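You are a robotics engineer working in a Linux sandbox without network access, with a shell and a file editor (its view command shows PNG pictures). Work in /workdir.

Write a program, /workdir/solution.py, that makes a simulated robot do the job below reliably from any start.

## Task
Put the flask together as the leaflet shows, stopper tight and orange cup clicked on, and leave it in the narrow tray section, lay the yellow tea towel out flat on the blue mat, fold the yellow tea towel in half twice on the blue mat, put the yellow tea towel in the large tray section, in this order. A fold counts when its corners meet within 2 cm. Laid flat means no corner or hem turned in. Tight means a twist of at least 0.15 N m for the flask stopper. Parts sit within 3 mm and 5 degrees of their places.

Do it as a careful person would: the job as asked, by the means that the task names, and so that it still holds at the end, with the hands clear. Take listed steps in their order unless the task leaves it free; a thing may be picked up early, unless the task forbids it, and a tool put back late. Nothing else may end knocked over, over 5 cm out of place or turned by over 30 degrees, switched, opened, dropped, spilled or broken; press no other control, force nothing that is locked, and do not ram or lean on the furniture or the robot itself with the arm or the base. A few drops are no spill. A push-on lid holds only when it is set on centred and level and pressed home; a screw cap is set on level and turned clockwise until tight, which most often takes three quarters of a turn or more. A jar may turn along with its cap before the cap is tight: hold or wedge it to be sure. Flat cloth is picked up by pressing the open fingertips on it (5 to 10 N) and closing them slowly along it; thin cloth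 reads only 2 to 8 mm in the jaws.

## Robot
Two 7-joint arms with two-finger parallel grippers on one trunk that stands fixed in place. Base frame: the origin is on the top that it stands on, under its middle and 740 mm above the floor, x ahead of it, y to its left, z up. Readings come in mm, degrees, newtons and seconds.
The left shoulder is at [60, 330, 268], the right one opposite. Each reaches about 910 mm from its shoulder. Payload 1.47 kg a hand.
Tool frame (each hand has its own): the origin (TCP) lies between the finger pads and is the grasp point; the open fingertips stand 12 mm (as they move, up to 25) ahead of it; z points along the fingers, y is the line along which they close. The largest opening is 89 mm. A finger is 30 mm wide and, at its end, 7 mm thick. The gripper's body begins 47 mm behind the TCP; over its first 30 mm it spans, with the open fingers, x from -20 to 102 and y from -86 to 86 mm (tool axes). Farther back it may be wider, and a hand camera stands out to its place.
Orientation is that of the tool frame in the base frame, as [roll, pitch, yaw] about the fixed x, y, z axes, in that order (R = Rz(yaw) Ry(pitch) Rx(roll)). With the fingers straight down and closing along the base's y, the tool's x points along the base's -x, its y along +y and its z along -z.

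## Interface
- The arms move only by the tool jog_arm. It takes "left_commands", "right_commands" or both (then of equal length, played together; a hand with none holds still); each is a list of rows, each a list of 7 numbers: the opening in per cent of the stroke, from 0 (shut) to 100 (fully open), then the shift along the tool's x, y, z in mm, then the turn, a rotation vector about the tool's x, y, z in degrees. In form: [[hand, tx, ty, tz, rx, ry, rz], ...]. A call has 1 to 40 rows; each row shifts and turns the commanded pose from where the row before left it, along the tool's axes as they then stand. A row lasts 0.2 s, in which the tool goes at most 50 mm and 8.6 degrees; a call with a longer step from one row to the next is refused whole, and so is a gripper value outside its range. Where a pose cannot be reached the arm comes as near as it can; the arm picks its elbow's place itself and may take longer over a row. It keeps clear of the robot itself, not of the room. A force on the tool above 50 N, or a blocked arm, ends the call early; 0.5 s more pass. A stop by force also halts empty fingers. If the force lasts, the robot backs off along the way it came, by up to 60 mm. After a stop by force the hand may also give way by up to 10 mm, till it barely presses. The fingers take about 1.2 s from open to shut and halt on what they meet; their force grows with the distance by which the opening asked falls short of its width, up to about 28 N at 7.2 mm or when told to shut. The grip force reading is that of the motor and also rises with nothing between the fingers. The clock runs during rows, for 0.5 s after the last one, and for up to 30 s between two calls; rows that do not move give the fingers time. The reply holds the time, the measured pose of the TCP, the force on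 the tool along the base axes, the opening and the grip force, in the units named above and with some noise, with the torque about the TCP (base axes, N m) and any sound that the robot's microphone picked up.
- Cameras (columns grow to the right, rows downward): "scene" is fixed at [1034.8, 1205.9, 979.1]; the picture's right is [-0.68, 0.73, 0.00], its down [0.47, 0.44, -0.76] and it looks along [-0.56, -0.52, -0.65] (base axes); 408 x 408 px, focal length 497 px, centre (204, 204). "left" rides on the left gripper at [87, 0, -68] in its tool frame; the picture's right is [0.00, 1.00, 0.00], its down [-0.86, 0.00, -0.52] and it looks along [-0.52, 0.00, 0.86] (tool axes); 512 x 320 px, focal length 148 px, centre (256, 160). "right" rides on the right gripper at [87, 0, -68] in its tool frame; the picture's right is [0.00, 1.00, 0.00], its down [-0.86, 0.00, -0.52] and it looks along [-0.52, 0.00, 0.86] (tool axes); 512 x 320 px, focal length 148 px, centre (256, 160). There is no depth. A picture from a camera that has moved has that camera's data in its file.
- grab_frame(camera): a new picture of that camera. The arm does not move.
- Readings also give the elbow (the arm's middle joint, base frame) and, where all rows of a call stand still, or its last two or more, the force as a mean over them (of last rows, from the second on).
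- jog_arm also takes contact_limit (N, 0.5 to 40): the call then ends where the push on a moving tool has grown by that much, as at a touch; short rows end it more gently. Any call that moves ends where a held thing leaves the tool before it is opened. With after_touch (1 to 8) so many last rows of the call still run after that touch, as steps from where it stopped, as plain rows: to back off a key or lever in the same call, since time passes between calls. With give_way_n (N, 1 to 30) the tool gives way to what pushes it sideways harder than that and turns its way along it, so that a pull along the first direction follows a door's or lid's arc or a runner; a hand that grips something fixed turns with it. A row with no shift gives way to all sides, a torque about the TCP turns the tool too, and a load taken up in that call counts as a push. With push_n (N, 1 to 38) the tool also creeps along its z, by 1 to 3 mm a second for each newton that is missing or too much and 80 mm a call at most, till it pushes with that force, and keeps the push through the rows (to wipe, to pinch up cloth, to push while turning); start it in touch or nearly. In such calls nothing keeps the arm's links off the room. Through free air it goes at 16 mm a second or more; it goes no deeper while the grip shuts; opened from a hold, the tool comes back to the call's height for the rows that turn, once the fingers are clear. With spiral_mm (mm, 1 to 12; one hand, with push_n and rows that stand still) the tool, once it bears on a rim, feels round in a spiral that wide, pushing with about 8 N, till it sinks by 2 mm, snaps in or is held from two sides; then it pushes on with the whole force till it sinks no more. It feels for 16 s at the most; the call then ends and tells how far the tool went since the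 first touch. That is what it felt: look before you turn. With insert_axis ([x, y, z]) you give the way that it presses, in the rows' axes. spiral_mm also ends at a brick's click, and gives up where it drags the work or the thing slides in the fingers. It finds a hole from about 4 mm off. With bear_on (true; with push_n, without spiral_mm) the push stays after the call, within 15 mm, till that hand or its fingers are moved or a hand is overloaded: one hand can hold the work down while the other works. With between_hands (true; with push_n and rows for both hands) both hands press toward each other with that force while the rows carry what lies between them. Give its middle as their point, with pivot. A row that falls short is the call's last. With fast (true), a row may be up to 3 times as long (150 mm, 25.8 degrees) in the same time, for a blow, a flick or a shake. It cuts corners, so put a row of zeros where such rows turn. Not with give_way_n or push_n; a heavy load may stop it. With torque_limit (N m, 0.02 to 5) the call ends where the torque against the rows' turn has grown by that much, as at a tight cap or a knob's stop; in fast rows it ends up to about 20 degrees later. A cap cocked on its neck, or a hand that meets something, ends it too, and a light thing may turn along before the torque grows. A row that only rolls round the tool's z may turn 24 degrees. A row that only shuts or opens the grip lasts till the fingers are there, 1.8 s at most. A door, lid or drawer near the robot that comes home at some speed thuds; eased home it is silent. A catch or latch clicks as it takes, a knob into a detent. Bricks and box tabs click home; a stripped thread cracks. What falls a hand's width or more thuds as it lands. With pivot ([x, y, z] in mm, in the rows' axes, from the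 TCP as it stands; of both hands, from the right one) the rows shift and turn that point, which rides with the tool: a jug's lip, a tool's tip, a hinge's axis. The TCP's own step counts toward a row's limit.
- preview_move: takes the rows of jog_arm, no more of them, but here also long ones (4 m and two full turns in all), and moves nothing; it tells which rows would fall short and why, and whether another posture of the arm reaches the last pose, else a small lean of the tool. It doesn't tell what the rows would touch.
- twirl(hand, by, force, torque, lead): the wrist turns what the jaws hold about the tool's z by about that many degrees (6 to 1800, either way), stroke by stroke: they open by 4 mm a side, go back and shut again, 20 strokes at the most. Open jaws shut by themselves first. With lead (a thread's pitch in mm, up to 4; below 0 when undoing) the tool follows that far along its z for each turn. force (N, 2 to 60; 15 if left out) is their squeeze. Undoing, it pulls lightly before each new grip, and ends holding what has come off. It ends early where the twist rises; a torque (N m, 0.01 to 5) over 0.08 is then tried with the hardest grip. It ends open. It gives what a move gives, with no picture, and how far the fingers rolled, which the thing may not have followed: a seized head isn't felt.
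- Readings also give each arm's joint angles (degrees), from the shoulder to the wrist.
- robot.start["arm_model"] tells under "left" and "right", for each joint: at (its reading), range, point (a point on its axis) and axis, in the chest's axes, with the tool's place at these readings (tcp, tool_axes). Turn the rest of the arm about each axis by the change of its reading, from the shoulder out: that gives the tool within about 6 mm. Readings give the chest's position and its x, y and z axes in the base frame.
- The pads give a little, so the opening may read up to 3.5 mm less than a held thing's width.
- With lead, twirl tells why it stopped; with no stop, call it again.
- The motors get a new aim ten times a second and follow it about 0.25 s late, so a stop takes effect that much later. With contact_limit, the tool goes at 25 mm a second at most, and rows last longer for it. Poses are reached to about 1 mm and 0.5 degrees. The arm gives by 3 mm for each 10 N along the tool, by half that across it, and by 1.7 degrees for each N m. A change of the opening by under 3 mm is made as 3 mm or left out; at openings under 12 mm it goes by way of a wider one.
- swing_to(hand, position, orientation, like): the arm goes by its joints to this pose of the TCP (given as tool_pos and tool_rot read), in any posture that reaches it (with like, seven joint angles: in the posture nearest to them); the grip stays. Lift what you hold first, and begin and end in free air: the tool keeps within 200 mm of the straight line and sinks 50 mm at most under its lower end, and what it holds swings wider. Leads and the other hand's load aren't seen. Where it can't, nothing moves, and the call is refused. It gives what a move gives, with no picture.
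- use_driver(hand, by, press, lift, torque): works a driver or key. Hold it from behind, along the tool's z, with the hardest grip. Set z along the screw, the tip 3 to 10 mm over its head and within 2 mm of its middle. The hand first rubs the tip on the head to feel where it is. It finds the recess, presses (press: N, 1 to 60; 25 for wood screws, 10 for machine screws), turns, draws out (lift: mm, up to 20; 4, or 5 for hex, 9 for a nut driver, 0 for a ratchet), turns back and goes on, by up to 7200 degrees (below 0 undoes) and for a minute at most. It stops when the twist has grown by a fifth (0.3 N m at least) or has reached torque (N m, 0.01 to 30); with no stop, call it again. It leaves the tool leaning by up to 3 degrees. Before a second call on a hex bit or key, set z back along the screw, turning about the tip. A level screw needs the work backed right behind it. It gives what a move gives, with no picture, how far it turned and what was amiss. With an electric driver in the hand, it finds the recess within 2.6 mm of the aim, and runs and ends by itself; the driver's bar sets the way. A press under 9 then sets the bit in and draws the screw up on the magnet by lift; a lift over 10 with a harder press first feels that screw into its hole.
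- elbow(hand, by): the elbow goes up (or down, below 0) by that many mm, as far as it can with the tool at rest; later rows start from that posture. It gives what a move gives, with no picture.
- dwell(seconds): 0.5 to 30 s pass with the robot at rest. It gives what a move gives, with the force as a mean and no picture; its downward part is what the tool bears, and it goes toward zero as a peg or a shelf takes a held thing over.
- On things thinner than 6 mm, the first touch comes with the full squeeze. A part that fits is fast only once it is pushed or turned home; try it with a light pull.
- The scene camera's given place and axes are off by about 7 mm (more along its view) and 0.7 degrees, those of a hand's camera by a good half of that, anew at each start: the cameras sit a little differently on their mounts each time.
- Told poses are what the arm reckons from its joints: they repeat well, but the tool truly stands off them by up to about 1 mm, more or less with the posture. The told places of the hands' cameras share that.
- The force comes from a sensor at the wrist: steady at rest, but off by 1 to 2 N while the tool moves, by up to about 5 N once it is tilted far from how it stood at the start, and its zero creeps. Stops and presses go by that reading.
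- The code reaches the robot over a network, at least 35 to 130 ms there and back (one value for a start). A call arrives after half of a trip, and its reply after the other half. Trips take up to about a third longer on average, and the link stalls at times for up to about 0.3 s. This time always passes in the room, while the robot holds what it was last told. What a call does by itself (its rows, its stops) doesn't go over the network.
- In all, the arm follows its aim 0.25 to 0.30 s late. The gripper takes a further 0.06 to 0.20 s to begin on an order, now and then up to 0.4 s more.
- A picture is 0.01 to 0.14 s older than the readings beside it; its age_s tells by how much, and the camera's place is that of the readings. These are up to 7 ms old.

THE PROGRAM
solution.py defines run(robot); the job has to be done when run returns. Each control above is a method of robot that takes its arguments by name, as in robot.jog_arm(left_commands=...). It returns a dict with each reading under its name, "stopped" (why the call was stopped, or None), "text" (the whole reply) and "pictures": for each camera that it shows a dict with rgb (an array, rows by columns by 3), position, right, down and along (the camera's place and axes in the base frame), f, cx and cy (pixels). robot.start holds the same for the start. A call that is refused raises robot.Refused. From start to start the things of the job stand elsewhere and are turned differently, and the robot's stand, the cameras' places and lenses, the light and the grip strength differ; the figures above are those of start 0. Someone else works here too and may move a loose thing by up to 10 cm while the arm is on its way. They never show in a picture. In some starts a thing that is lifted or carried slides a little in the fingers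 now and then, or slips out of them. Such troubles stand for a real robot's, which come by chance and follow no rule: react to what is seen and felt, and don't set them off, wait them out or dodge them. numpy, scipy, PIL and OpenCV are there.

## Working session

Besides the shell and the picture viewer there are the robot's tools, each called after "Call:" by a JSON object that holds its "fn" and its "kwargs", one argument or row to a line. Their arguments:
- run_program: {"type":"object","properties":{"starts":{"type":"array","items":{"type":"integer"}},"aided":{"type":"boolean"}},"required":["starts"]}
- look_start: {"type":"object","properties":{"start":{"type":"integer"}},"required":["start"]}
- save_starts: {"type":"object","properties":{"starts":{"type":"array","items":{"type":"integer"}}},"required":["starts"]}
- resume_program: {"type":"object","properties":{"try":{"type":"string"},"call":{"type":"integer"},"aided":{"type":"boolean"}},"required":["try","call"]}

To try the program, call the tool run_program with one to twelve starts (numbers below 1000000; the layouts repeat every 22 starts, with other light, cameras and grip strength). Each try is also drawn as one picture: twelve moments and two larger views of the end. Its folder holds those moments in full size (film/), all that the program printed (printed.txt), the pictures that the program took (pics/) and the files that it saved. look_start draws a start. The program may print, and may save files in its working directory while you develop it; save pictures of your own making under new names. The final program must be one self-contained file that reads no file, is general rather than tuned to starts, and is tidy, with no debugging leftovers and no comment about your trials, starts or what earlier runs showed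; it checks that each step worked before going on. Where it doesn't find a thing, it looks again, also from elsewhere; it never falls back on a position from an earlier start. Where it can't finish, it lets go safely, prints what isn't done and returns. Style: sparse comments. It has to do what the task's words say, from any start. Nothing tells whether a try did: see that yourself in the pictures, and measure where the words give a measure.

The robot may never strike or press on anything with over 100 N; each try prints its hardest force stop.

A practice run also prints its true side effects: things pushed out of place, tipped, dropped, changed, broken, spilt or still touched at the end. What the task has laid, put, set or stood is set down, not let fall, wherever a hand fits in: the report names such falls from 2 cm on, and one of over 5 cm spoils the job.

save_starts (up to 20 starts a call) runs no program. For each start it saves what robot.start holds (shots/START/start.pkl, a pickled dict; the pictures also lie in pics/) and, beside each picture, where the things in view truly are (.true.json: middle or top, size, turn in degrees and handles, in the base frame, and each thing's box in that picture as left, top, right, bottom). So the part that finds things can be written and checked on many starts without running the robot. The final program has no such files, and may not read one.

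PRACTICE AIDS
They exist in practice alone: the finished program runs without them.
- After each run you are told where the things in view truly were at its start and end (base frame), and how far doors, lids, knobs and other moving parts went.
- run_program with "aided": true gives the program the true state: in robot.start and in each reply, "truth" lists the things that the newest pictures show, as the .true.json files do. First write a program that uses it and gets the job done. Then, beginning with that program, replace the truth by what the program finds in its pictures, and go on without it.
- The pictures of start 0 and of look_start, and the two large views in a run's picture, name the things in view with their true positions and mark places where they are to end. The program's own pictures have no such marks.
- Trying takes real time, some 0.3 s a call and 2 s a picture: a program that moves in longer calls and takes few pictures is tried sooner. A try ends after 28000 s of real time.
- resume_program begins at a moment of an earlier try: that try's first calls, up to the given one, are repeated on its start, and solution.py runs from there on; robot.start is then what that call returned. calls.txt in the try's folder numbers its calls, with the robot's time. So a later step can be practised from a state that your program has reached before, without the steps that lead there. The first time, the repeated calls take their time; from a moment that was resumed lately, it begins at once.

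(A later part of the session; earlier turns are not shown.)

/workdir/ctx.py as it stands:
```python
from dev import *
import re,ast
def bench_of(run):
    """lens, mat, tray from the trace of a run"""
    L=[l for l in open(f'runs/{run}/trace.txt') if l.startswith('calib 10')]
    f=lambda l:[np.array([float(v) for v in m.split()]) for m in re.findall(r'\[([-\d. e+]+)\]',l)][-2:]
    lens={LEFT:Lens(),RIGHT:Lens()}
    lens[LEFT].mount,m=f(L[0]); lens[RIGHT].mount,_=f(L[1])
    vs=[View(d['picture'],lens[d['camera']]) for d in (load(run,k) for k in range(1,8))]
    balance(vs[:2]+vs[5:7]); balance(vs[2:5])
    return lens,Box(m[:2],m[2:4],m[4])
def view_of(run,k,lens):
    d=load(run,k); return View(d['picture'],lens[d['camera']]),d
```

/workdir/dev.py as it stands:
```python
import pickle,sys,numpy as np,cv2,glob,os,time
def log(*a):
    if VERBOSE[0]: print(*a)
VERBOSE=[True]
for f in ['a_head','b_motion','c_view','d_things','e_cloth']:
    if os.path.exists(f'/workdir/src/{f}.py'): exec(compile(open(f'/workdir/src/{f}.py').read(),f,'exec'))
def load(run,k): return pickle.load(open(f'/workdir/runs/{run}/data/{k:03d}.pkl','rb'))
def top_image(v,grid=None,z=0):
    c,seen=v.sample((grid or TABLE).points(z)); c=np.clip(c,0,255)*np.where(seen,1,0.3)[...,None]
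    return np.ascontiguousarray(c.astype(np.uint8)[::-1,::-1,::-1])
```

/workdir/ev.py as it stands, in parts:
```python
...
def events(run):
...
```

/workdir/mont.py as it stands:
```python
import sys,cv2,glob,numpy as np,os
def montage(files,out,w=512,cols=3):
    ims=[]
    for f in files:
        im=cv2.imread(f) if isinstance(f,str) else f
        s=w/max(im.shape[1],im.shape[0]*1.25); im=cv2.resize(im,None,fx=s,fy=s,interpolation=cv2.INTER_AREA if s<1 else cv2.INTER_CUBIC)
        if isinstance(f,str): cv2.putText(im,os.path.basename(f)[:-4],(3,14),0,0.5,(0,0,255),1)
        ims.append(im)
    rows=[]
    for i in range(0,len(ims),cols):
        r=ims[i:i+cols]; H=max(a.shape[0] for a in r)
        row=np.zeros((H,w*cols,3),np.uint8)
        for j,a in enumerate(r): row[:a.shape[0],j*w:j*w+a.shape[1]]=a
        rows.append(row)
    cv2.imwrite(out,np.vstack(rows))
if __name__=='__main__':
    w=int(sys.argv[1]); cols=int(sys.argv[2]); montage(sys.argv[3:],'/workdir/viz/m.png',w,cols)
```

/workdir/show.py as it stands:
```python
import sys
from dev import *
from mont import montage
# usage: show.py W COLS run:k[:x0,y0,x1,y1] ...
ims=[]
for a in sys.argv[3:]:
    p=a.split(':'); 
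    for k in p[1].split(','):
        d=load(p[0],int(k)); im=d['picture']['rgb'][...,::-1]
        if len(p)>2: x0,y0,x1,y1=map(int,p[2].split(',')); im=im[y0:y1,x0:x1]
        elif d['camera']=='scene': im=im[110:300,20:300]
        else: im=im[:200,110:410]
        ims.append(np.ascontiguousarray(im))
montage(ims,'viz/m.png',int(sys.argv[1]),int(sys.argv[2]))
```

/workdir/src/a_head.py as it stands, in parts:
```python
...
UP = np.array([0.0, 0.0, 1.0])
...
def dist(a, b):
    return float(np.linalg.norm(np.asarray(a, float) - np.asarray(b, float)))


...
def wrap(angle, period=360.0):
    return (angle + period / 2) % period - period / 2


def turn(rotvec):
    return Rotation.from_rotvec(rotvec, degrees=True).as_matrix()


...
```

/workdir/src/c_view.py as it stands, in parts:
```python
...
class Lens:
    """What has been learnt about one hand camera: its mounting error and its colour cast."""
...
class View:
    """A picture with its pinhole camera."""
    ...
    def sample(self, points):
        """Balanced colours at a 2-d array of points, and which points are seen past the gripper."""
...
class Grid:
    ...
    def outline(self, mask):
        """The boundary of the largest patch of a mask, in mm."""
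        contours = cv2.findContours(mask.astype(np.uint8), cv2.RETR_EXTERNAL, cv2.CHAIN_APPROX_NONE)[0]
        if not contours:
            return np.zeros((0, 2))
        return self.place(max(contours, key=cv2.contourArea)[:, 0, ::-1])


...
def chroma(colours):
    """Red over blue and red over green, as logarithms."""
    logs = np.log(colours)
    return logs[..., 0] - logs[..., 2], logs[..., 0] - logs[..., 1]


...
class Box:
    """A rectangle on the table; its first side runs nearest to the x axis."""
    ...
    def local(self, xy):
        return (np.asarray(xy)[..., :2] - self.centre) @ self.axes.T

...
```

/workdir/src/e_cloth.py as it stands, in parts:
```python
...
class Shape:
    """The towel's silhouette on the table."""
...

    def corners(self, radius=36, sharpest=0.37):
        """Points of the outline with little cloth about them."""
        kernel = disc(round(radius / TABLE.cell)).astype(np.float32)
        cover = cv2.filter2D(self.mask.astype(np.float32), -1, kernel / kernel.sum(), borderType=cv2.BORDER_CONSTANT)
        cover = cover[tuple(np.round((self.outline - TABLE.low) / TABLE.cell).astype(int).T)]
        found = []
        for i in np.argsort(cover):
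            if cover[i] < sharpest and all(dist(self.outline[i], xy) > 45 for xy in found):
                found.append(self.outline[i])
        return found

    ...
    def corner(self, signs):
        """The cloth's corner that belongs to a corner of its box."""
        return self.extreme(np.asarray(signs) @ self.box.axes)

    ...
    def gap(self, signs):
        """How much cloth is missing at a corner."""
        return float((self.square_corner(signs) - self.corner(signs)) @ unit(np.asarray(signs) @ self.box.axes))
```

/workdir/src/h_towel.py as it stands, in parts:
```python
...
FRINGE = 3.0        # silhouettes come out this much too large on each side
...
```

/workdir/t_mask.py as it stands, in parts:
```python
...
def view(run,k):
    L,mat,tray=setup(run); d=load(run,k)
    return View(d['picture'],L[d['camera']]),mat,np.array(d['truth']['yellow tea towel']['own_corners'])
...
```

View /workdir/viz/m.png

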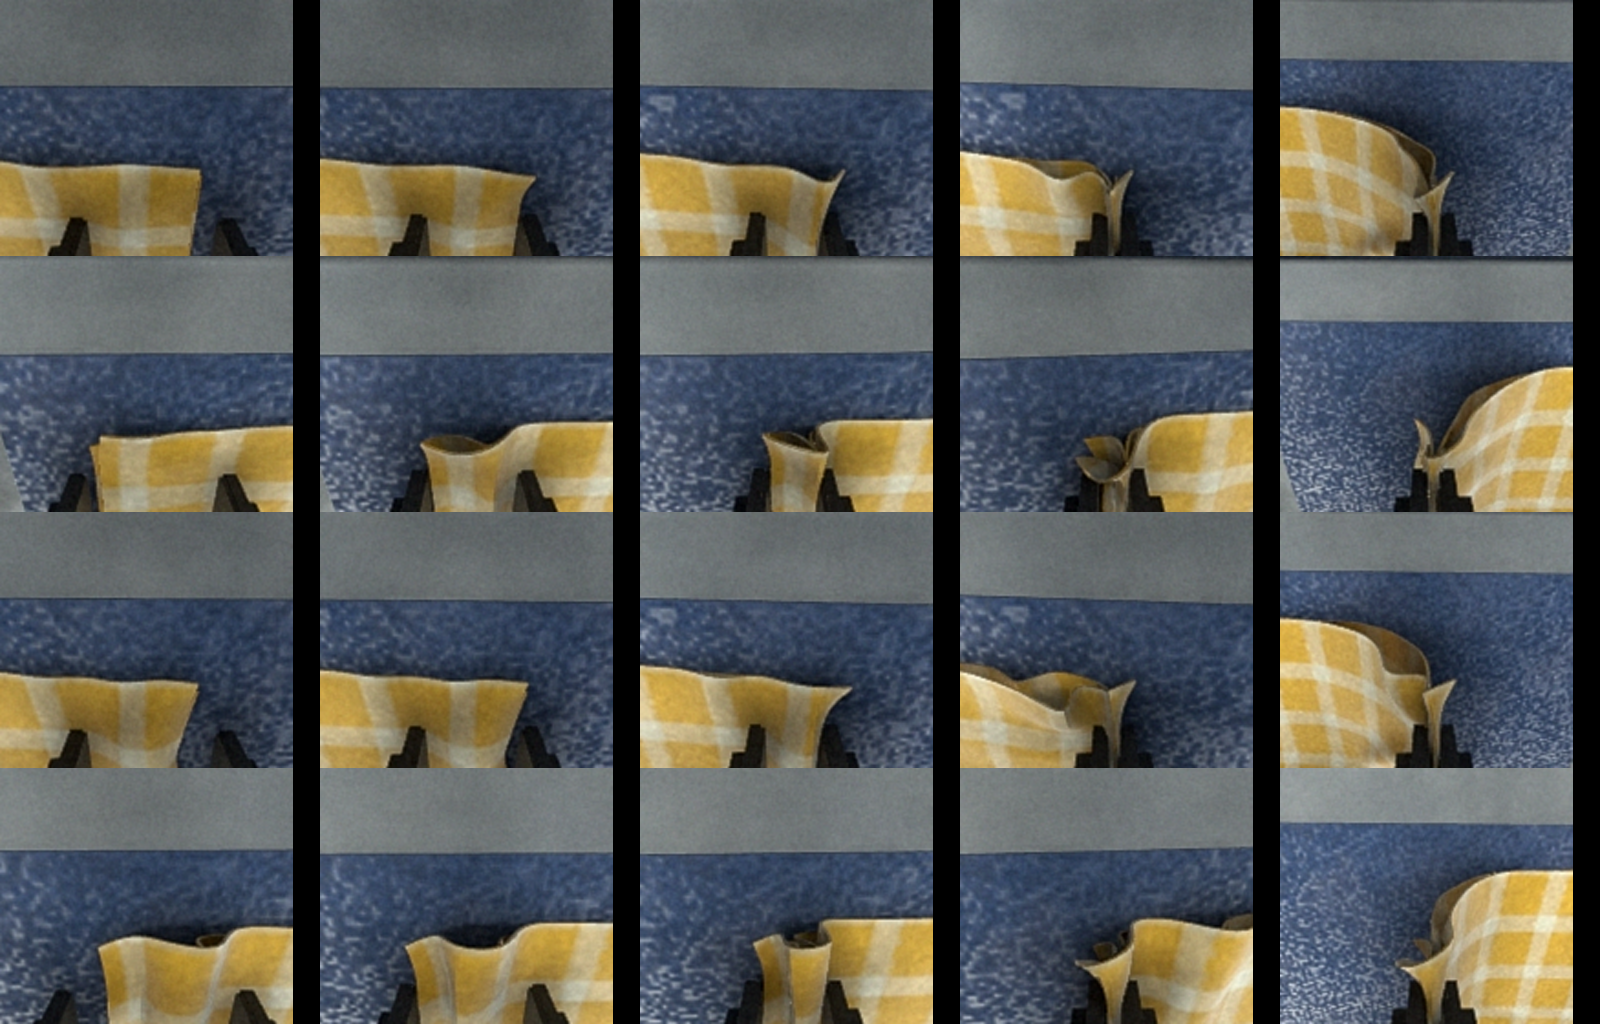

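```bash
cd /workdir
cat > t_pat.py <<'E'
from ctx import *
import sys
ims=[]
for run,k in [('052_start46',31),('052_start47',31),('052_start50',33)]:
    lens,mat=bench_of(run)
    v,d=view_of(run,k,lens); t=d['truth']['yellow tea towel']; c=np.array(t['own_corners'])[:,:2]
    print(run,k,c.tolist(),d['picture']['position'])
    u,w=np.meshgrid(np.linspace(-0.05,1.05,322),np.linspace(-0.05,1.05,478),indexing='ij')
    P=(c[0]*((1-u)*(1-w))[...,None]+c[1]*(u*(1-w))[...,None]+c[2]*(u*w)[...,None]+c[3]*((1-u)*w)[...,None])
    col,seen=v.sample(np.dstack([P,np.full(u.shape,3)]))
    ims.append(np.clip(col,0,255).astype(np.uint8)[...,::-1])
    warm=chroma(col)[0]
    for ax,L,par in ((1,292,u[:,0]),(0,434,w[0])):
        p=np.median(warm[40:-40,:] if ax==0 else warm[:,40:-40],axis=ax); p=ndimage.gaussian_filter1d(p,2)
        i=[j for j in range(16,len(p)-16) if p[j]==p[j-10:j+11].min()]
        print('  ',(par[i]*L).round())
cv2.imwrite('viz/m.png',np.hstack(ims))
E
python3 t_pat.py 2>&1 | grep -v calib
```

```text
052_start46 31 [[452.0, 121.0], [158.0, 124.0], [158.0, 555.0], [452.0, 554.0]] [430.9 332.9 398.4]
   [ 32.  71. 111. 151. 191. 229. 268.]
   [ 24.  63. 103. 143. 183. 224. 264. 304. 343. 382. 421.]
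052_start47 31 [[452.0, 119.0], [164.0, 117.0], [157.0, 551.0], [451.0, 554.0]] [431.6 335.3 397.6]
   [ 32.  72. 112. 153. 192. 232. 272.]
   [ 24.  63. 102. 142. 182. 223. 262. 302. 342. 381. 420.]
052_start50 33 [[170.0, 552.0], [440.0, 550.0], [439.0, 117.0], [153.0, 129.0]] [431.8 335.4 397.6]
   [ 23.  65. 107. 148. 189. 231. 271.]
   [ 20.  60. 100. 141. 181. 222. 262. 303. 343. 382. 422.]
```

View /workdir/viz/m.png

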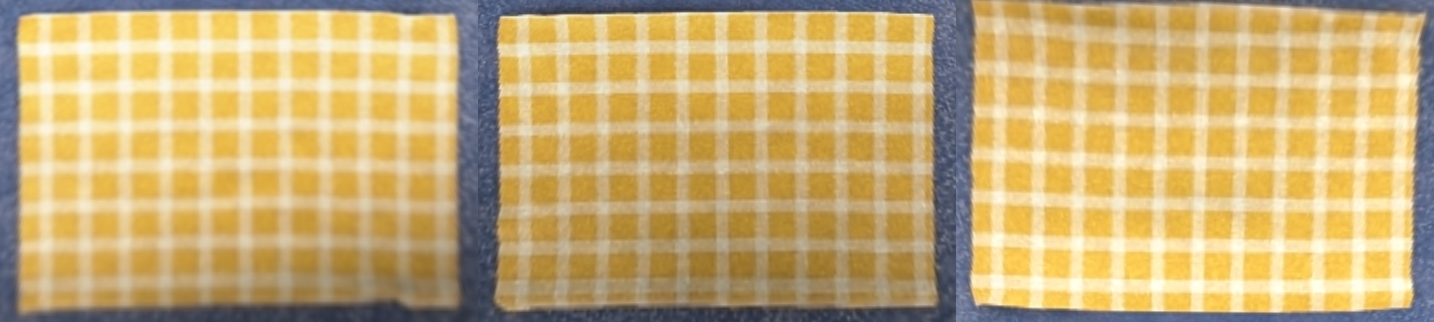

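```bash
cd /workdir && cat > t_set.py <<'E'
"""collect pictures of finished packets -> viz/set.pkl"""
from ctx import *
import sys,ev
VERBOSE[0]=False
out=[]
for pre in sys.argv[1:]:
  for path in sorted(glob.glob(f'runs/{pre}*')):
    run=path[5:]
    E=ev.events(path); top=None; lens=None; stage=None
    for i,e in enumerate(E):
        if e[0]=='T': last=e
        if e[0]=='STAGE':
            stage=e[1].split()[1]
            if stage=='fold1': top=int(np.argmin(last[2][:,0]+last[2][:,1]))
        if e[0]=='box' and stage in('fold2','stow') and top is not None:
            c=last[2]; m=max(dist(a[:2],b[:2]) for a in c for b in c)
            if m>130: continue
            if lens is None: lens,mat=bench_of(run)
            d=load(run,last[1])
            out.append(dict(run=run,k=last[1],pic=d['picture'],mount=lens[LEFT].mount,gain=lens[LEFT].gain,mat=(mat.centre,mat.size,mat.yaw),c=c,top=top,m=m,tray=c[:,1].mean()>620))
print(len(out),sum(o['tray'] for o in out),sorted(round(o['m']) for o in out))
pickle.dump(out,open('viz/set.pkl','wb'))
E
python3 t_set.py 045 047 052
```

```text
63 19 [11, 11, 12, 12, 15, 15, 16, 16, 16, 16, 16, 16, 17, 17, 17, 17, 18, 20, 21, 21, 25, 25, 30, 30, 31, 31, 31, 32, 32, 33, 33, 33, 33, 34, 35, 35, 35, 35, 36, 38, 38, 38, 42, 42, 45, 45, 47, 47, 48, 48, 51, 51, 53, 54, 57, 60, 60, 63, 63, 77, 92, 99, 109]
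```

```bash
cd /workdir && cat > t_ver.py <<'E'
from dev import *
import sys
OFF={0:(32,23),1:(20,23),2:(20,12),3:(32,12)}
def checks(offsets,size,cell):
    u,v=[np.clip((7-np.abs(wrap(np.arange(3,size,cell)-o,40)))/3,0,1) for o in offsets]
    return -np.add.outer(u,v).astype(np.float32)
def top_corner(view,z,corner,axes,offsets,size=56,cell=1.5):
    best=(-1,None,0)
    tpl=checks(offsets,size,cell)
    steps=np.arange(-5+3,36+size,cell)
    loc=np.stack(np.meshgrid(steps,steps,indexing='ij'),-1)
    for a in range(-18,19,3):
        ax=axes@turn(UP*a)[:2,:2]
        xy=corner-loc@ax
        warm=chroma(view.sample(np.dstack([xy,np.full(xy.shape[:2],z)]))[0])[0].astype(np.float32)
        warm=np.clip(warm,0,None)
        r=cv2.matchTemplate(warm,tpl,cv2.TM_CCOEFF_NORMED)
        i,j=np.unravel_index(r.argmax(),r.shape)
        if r[i,j]>best[0]: best=(float(r[i,j]),corner-(loc[i,j]-3)@ax,a)
    return best
if __name__=='__main__':
  S=pickle.load(open('viz/set.pkl','rb')); rows=[]; ims=[]
  for o in sorted(S,key=lambda o:o['m']):
    lens=Lens(); lens.mount,lens.gain=o['mount'],o['gain']
    v=View(o['pic'],lens); mat=Box(*o['mat']); z=16 if o['tray'] else 10
    sh=Shape(v,mat,z); c=o['c']
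    sg=np.sign(sh.box.local(c[:,:2].mean(0)))
    axes=sh.box.axes*sg[:,None]; size=sh.box.size
    if size[0]>size[1]: axes=axes[::-1]; size=size[::-1]
    s=sh.corner(sg)-FRINGE*axes.sum(0)
    ncc,t,a=top_corner(v,z,s,axes,OFF[o['top']])
    print('%s %2d %s m%3d | ncc %.2f d %2d err %2d a%3d | size %d %d fill %.2f gap %2d'%(o['run'][1:3]+o['run'][-2:],o['k'],'T' if o['tray'] else 'M',o['m'],ncc,dist(s,t),dist(t,c[o['top'],:2]),a,*size,sh.area/size.prod(),sh.gap(sg)))
E
python3 t_ver.py
```

```text
Traceback (most recent call last):
  File "/workdir/t_ver.py", line 30, in <module>
    s=sh.corner(sg)-FRINGE*axes.sum(0)
                    ^^^^^^
NameError: name 'FRINGE' is not defined
```

```bash
cd /workdir && sed -i 's/^OFF=/FRINGE=3\nOFF=/' t_ver.py && python3 t_ver.py
```

```text
4737 56 M m 11 | ncc 0.84 d  4 err  1 a -3 | size 155 223 fill 0.98 gap  5
4737 59 M m 11 | ncc 0.84 d  7 err  2 a -3 | size 155 223 fill 0.97 gap  4
5246 46 T m 11 | ncc 0.84 d  8 err  2 a  0 | size 160 221 fill 0.93 gap  0
5256 46 T m 12 | ncc 0.84 d 50 err 51 a -3 | size 167 256 fill 0.82 gap  7
5254 74 M m 15 | ncc 0.86 d 38 err 36 a  3 | size 154 222 fill 0.96 gap  1
5254 77 M m 15 | ncc 0.86 d 38 err 36 a  3 | size 154 222 fill 0.96 gap  1
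5250 41 M m 15 | ncc 0.87 d 36 err 37 a -6 | size 167 223 fill 0.92 gap  6
5250 44 M m 15 | ncc 0.87 d  3 err  1 a -3 | size 167 222 fill 0.91 gap  6
4532 44 M m 16 | ncc 0.86 d  8 err  1 a  0 | size 156 222 fill 0.98 gap  4
4532 53 M m 16 | ncc 0.88 d  6 err  1 a -3 | size 158 220 fill 0.98 gap  4
4531 37 M m 16 | ncc 0.89 d 10 err  4 a -3 | size 154 222 fill 0.98 gap  5
4531 46 M m 16 | ncc 0.89 d  8 err  3 a -3 | size 154 222 fill 0.97 gap  5
5246 39 M m 17 | ncc 0.87 d 36 err 33 a  0 | size 156 222 fill 0.98 gap  4
5246 42 M m 17 | ncc 0.87 d 34 err 31 a  3 | size 155 222 fill 0.98 gap  2
5256 39 M m 17 | ncc 0.85 d 35 err 33 a  0 | size 153 219 fill 0.99 gap  5
5256 42 M m 17 | ncc 0.86 d 36 err 34 a  3 | size 154 218 fill 0.99 gap  4
4531 50 T m 18 | ncc 0.88 d 35 err 32 a -3 | size 163 203 fill 0.92 gap  2
5253 58 T m 20 | ncc 0.87 d 35 err 36 a -6 | size 166 256 fill 0.79 gap  7
5253 51 M m 20 | ncc 0.84 d  5 err  1 a  0 | size 157 227 fill 0.95 gap  7
5253 54 M m 20 | ncc 0.85 d  7 err  3 a -3 | size 157 225 fill 0.95 gap  5
4741 45 M m 25 | ncc 0.89 d 24 err 16 a  3 | size 163 228 fill 0.95 gap 11
4741 48 M m 25 | ncc 0.90 d 24 err 18 a  0 | size 167 232 fill 0.93 gap 15
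4744 46 M m 30 | ncc 0.81 d 36 err 28 a -6 | size 166 225 fill 0.97 gap  5
4744 49 M m 30 | ncc 0.82 d 36 err 28 a -6 | size 166 231 fill 0.94 gap  5
5247 64 M m 31 | ncc 0.79 d  9 err 15 a -3 | size 158 202 fill 0.98 gap  1
5247 67 M m 31 | ncc 0.78 d 11 err 14 a  0 | size 158 202 fill 0.98 gap  1
4532 57 T m 31 | ncc 0.88 d 31 err 33 a  0 | size 165 206 fill 0.93 gap  8
5254 46 M m 32 | ncc 0.78 d 35 err 11 a -6 | size 158 218 fill 0.95 gap  2
5254 49 M m 32 | ncc 0.78 d 35 err 11 a -6 | size 158 220 fill 0.94 gap  2
4738 40 M m 32 | ncc 0.86 d  8 err  1 a  3 | size 166 228 fill 0.96 gap  5
4738 43 M m 32 | ncc 0.87 d  7 err  0 a  0 | size 163 229 fill 0.96 gap  4
4741 52 T m 33 | ncc 0.89 d 37 err 19 a  3 | size 170 236 fill 0.90 gap  9
4744 53 T m 33 | ncc 0.86 d 23 err 36 a  0 | size 170 224 fill 0.96 gap  8
5247 71 T m 33 | ncc 0.78 d  5 err  2 a  3 | size 167 218 fill 0.89 gap  6
4527 64 M m 34 | ncc 0.86 d 35 err 42 a  3 | size 162 232 fill 0.91 gap  7
4527 73 M m 34 | ncc 0.85 d 40 err 41 a  6 | size 163 242 fill 0.88 gap  4
4526 39 M m 35 | ncc 0.86 d 37 err 36 a  3 | size 154 238 fill 0.92 gap  0
4526 48 M m 35 | ncc 0.85 d 37 err 35 a  3 | size 156 240 fill 0.90 gap  0
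4738 47 T m 36 | ncc 0.86 d 50 err 36 a  3 | size 167 234 fill 0.91 gap  2
4526 52 T m 38 | ncc 0.87 d 48 err 31 a  6 | size 155 235 fill 0.90 gap  1
5255 50 M m 38 | ncc 0.63 d 39 err 11 a-15 | size 154 221 fill 0.98 gap  3
5255 53 M m 38 | ncc 0.58 d 40 err 11 a-15 | size 153 223 fill 0.98 gap  1
4734 55 M m 41 | ncc 0.88 d  6 err  2 a  0 | size 170 232 fill 0.92 gap  9
4734 58 M m 41 | ncc 0.90 d  8 err  3 a  0 | size 170 232 fill 0.91 gap  7
4737 63 T m 44 | ncc 0.85 d 16 err  5 a  3 | size 176 231 fill 0.90 gap 18
4740 46 M m 45 | ncc 0.83 d 38 err 47 a -6 | size 154 227 fill 0.92 gap  2
4529 50 M m 47 | ncc 0.86 d 35 err 35 a  3 | size 162 234 fill 0.96 gap 14
4529 59 M m 47 | ncc 0.87 d 35 err 36 a  0 | size 163 236 fill 0.94 gap 14
5251 50 M m 48 | ncc 0.72 d 20 err 19 a -3 | size 153 209 fill 0.96 gap  7
5251 53 M m 48 | ncc 0.72 d 23 err 17 a  0 | size 156 212 fill 0.95 gap  5
5247 39 M m 51 | ncc 0.79 d 35 err 12 a  0 | size 153 223 fill 0.95 gap -7
5247 42 M m 51 | ncc 0.74 d 35 err 13 a -3 | size 156 226 fill 0.93 gap -7
4529 63 T m 53 | ncc 0.90 d 35 err 38 a  0 | size 160 221 fill 0.88 gap  6
5247 46 T m 53 | ncc 0.77 d 35 err 15 a  3 | size 160 230 fill 0.88 gap -4
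5250 48 T m 57 | ncc 0.87 d  4 err  0 a -9 | size 161 208 fill 0.94 gap  8
5251 57 T m 60 | ncc 0.82 d 35 err 22 a  0 | size 159 226 fill 0.92 gap -5
4527 77 T m 60 | ncc 0.66 d 50 err 77 a 12 | size 168 245 fill 0.82 gap 20
5252 57 M m 63 | ncc 0.72 d 35 err 23 a -3 | size 154 214 fill 0.96 gap  3
5252 60 M m 63 | ncc 0.69 d 35 err 23 a -3 | size 156 215 fill 0.95 gap  3
5254 53 T m 76 | ncc 0.64 d 35 err 63 a  3 | size 163 220 fill 0.84 gap 11
5252 64 T m 92 | ncc 0.90 d 29 err 59 a -9 | size 158 228 fill 0.89 gap  4
5255 57 T m 99 | ncc 0.50 d  5 err 100 a -6 | size 156 218 fill 0.89 gap -8
4739 47 M m109 | ncc 0.88 d 14 err 72 a  6 | size 184 209 fill 0.83 gap 10
```

```bash
cd /workdir && python3 ev.py spread 052_start45; grep -B3 '^flaps' runs/052_start45/trace.txt | grep 'PIC\|flaps' | cut -c1-200; grep -B3 -A1 'passed its limit' runs/052_start54/trace.txt | cut -c1-260
```

```text
45  || 457[-0] M  || 431[-0] 442[02] 495[20] M  || 486[20] M 498[20] M 493[20] M 493[20] 
  PIC 29 left call 195
flaps [] []
  PIC 35 left call 277
flaps [] []
  PIC 39 left call 324
flaps [] []
  PIC 42 left call 358
flaps [] []
  PIC 45 left call 392
flaps [] []
  [221|467.3|789] jog_arm  L p[219.3,541.1,51.2] r[-180,0,120] F[-0.2,-0.6,-0.1] M0.0 w44.0 g0 q[-53,-18,0,170,0,28,68] R p[390.0,217.0,51.0] r[180,0,120] F[-0.2,-0.9,0.4] M0.01 w44.5 g0 q[59,44,0,83,0,53,-62] 
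  [222|468.8|792] jog_arm {'contact_limit': 4} L p[219.5,541.1,31.3] r[-180,0,120] F[-0.3,-0.6,0.6] M0.0 w44.0 g0 q[-53,-13,0,170,0,22,68] R p[390.2,217.0,30.3] r[-180,0,120] F[-0.1,-0.6,0.4] M0.0 w44.5 g0 q[59,46,0,83,0,51,-62] 
  [223|471.0|800] jog_arm {'push_n': 7} L p[220.0,541.6,24.1] r[-180,0,120] F[-1.9,-3.5,9.0] M0.04 w45.2 g2 q[-53,-10,0,170,-1,21,68] R p[391.4,218.7,26.0] r[180,0,120] F[-0.3,-0.5,6.4] M0.0 w44.0 g1 q[59,47,0,82,0,51,-61] 
  [224|472.1|803] jog_arm {'push_n': 7} L p[218.7,541.6,25.9] r[-179,0,120] F[0.5,0.3,1.5] M0.04 w31.5 g1 q[-53,-11,0,170,-1,21,68] R p[389.7,218.0,27.8] r[-180,0,120] F[-1.1,-1.3,2.7] M0.0 w30.8 g1 q[59,47,0,82,0,51,-61] ['stopped in row 1 (left hand): the fo
  [225|473.5|808] jog_arm  L p[218.6,540.9,50.1] r[-180,0,120] F[-0.2,-0.8,0.3] M0.01 w2.5 g25 q[-53,-18,0,170,-1,28,68] R p[389.9,217.7,52.3] r[180,0,120] F[-0.1,-0.9,0.4] M-0.01 w0.0 g20 q[59,44,0,82,0,53,-61] 
--
  [433|907.9|2103] jog_arm  L p[210.7,552.7,50.7] r[-180,0,122] F[-0.2,-0.8,-0.1] M0.01 w44.0 g0 q[-56,-17,0,169,0,28,66] R p[385.0,224.3,51.1] r[-180,0,122] F[0.3,-0.6,0.7] M0.01 w43.5 g0 q[60,45,0,81,0,54,-62] 
  [434|909.3|2106] jog_arm {'contact_limit': 4} L p[210.8,553.0,31.3] r[-180,0,122] F[-0.4,-0.8,0.6] M0.01 w44.0 g0 q[-56,-12,0,169,0,22,66] R p[385.1,224.6,30.7] r[-180,0,122] F[0.3,-0.4,0.7] M0.0 w43.5 g0 q[60,47,0,81,0,52,-62] 
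  [435|911.0|2110] jog_arm {'push_n': 7} L p[211.6,553.7,24.3] r[-180,0,122] F[-1.5,-3.6,11.5] M0.04 w44.8 g3 q[-56,-9,0,169,0,21,66] R p[385.7,225.4,26.5] r[-180,0,122] F[-1.2,-3.2,7.9] M0.01 w44.5 g2 q[60,48,0,81,0,51,-62] 
  [436|913.3|2116] jog_arm {'push_n': 7} L p[210.4,553.3,26.1] r[-180,0,122] F[0.3,-1.1,0.7] M0.01 w9.2 g2 q[-56,-10,-1,169,0,21,66] R p[384.9,225.5,28.2] r[-180,0,122] F[0.4,-0.9,1.4] M0.01 w3.2 g1 q[60,47,0,81,0,51,-62] ['stopped in row 3 (left hand): the fo
  [437|914.8|2121] jog_arm  L p[211.0,553.6,50.9] r[-180,0,122] F[-0.3,-0.9,0.1] M0.0 w2.5 g25 q[-55,-17,-1,169,-1,28,66] R p[385.1,225.5,53.1] r[-180,0,122] F[0.3,-0.7,0.5] M0.01 w2.5 g25 q[59,45,0,81,0,54,-62] 
```

```bash
cd /workdir && grep -A2 'PIC \(35\|39\|42\|45\) ' runs/052_start45/trace.txt | grep TOWEL | cut -c1-110; grep -h 'hardest\|force stop' runs/052_start54/*.txt | cut -c1-200 | tail -3; python3 show.py 400 4 052_start45:34,35,39,42
```

```text
   TOWEL [[209, 41, 34], [387, 213, 2], [220, 569, 14], [393, 377, 2]] 0.51 34.0 d [248, 528, 393, 383, 164, 2
   TOWEL [[238, 41, 12], [378, 212, 2], [211, 571, 4], [393, 386, 2]] 0.5 28.0 d [221, 531, 396, 378, 175, 260
   TOWEL [[217, 38, 2], [391, 205, 2], [217, 566, 1], [362, 366, 2]] 0.51 24.0 d [241, 528, 401, 359, 164, 247
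   TOWEL [[220, 46, 3], [348, 200, 2], [233, 577, 12], [348, 375, 3]] 0.4 31.0 d [200, 531, 394, 353, 175, 232
```

View /workdir/viz/m.png

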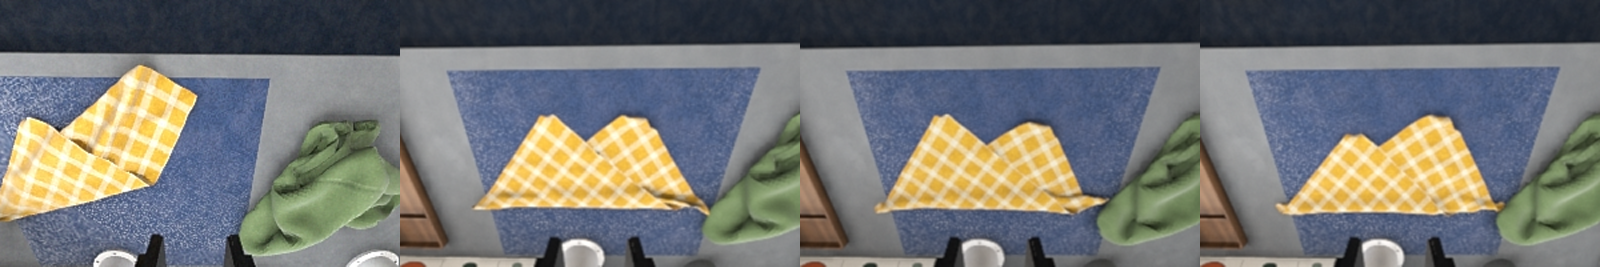

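```bash
cd /workdir && python3 - <<'E' 2>&1 | grep -v calib
from ctx import *
lens,mat=bench_of('052_start45'); print(mat.centre,mat.size,mat.yaw)
ims=[]
for k in (35,39,42,45):
    v,d=view_of('052_start45',k,lens); s=Shape(v,mat); print(k,s.corners(),s.corners(sharpest=0.45),s.area)
    im=top_image(v); im[s.mask[::-1,::-1]]//=2; ims.append(im[:,150:])
cv2.imwrite('viz/m.png',np.hstack(ims))
E
```

```text
[267.4 278.1] [408.2 517.6] -0.0
35 [array([186.,  26.]), array([206., 578.])] [array([186.,  26.]), array([206., 578.]), array([404., 390.]), array([404., 244.]), array([228.,  44.]), array([398., 196.]), array([202., 102.])] 70808.0
39 [array([230.,  26.]), array([198., 576.])] [array([230.,  26.]), array([198., 576.]), array([404., 398.]), array([384., 186.]), array([190., 106.]), array([392., 232.])] 69844.0
42 [array([218.,  28.]), array([210., 570.])] [array([218.,  28.]), array([210., 570.]), array([372., 382.]), array([400., 192.]), array([186., 160.])] 70360.0
45 [array([228., 582.]), array([216.,  30.])] [array([228., 582.]), array([216.,  30.]), array([362., 350.]), array([360., 398.]), array([354., 206.]), array([186.,  66.]), array([314., 158.])] 57880.0
```

```bash
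cd /workdir && python3 - <<'E'
import re
s=open('src/e_cloth.py').read()
s=s.replace("def corners(self, radius=36, sharpest=0.37):","def corners(self, radius=60, sharpest=0.42):").replace("dist(self.outline[i], xy) > 45 for","dist(self.outline[i], xy) > 1.5 * radius for")
open('src/e_cloth.py','w').write(s)
E
python3 - <<'E' 2>&1 | grep -v calib
from ctx import *
import ev
for path in sorted(glob.glob('runs/052*')):
    run=path[5:]; lens=None; out=[]
    for e in ev.events(path):
        if e[0]=='T': last=e
        if e[0]=='flaps':
            if lens is None: lens,mat=bench_of(run)
            v,d=view_of(run,last[1],lens); s=Shape(v,mat)
            f=lambda cs:[round(min(dist(c,t[:2]) for t in last[2])) for c in cs if 330<c[0]<505]
            out.append((f(s.corners(36,.37)),f(s.corners())))
    print(run[-2:],out)
E
```

```text
45 [([], []), ([], [17, 35]), ([], [16, 23]), ([], [19, 16]), ([], [16, 29])]
46 [([1, 2], [1, 2]), ([2], [2, 8])]
47 [([2, 1], [2, 1]), ([2, 7], [2, 7])]
48 [([], [27, 16]), ([6], [6, 12]), ([24, 19], [19, 24]), ([3], [3, 25]), ([0], [0, 17])]
49 []
50 [([1, 0], [1, 0])]
51 [([3, 1], [3, 1])]
52 [([6], [6]), ([13, 5], [5, 13])]
53 [([2, 16], [2, 16])]
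54 [([4, 8], [4, 8]), ([4], [4, 44])]
55 [([2], [2, 14]), ([3, 12], [3, 12])]
56 [([2, 3], [3, 2]), ([0], [0])]
```

```bash
cd /workdir && grep -h 'passed its limit' runs/0[345]*/trace.txt | sed -E 's/ R p.*(\[.stopped)/ \1/' | cut -c1-250; grep -h "push_n': [78]} L" runs/04[57]*/trace.txt runs/052*/trace.txt | sed -E 's/ R p.*//' | python3 -c "
import sys,re,collections
c=collections.Counter()
for l in sys.stdin:
    q=[int(v) for v in re.search(r'q\[(.*?)\]',l)[1].split(',')]; c[q[3]//3*3]+=1
print(sorted(c.items()))"
```

```text
  [254.3|158] jog_arm  L p[455.5,230.2,27.4] r[177,-1,-90] F[-0.8,0.2,4.5] M0.0 w23.1 g2 q[13,12,0,140,3,31,-79] ['stopped in row 2 (left hand): the force on the tool passed its limit at 82 N (the readings are from after the stop); the commanded pose
  [222|511.9|984] swing_to  L p[494.5,489.7,232.5] r[-180,0,24] F[0.6,-1.1,-1.7] M0.0 w2.4 g29 q[-20,-1,-1,117,0,64,4] ['stopped (left hand): the force on the tool passed its limit at 50 N (the readings are from after the stop); the commanded pose is
  [25|880.3|1698] jog_arm {'push_n': 15} L p[183.8,91.8,27.6] r[-180,0,-45] F[-1.7,0.5,0.3] M0.0 w0.0 g22 q[60,-11,2,169,1,22,17] ['stopped in row 3 (left hand): the force on the tool passed its limit at 50 N (the readings are from after the stop); t
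  [26|881.3|1702] jog_arm {'push_n': 15} L p[184.2,91.3,26.5] r[-180,0,-45] F[-1.6,1.4,5.7] M-0.01 w0.0 g22 q[60,-10,2,169,1,21,17] ['stopped in row 3 (left hand): the force on the tool passed its limit at 50 N (the readings are from after the stop);
  [224|472.1|803] jog_arm {'push_n': 7} L p[218.7,541.6,25.9] r[-179,0,120] F[0.5,0.3,1.5] M0.04 w31.5 g1 q[-53,-11,0,170,-1,21,68] ['stopped in row 1 (left hand): the force on the tool passed its limit at 50 N (the readings are from after the stop);
  [436|913.3|2116] jog_arm {'push_n': 7} L p[210.4,553.3,26.1] r[-180,0,122] F[0.3,-1.1,0.7] M0.01 w9.2 g2 q[-56,-10,-1,169,0,21,66] ['stopped in row 3 (left hand): the force on the tool passed its limit at 50 N (the readings are from after the stop)
[(108, 2), (111, 6), (114, 2), (123, 4), (126, 2), (129, 10), (132, 28), (135, 12), (138, 51), (141, 29), (144, 57), (147, 48), (150, 67), (153, 57), (156, 61), (159, 104), (162, 87), (165, 108), (168, 109), (171, 78), (174, 54)]
```

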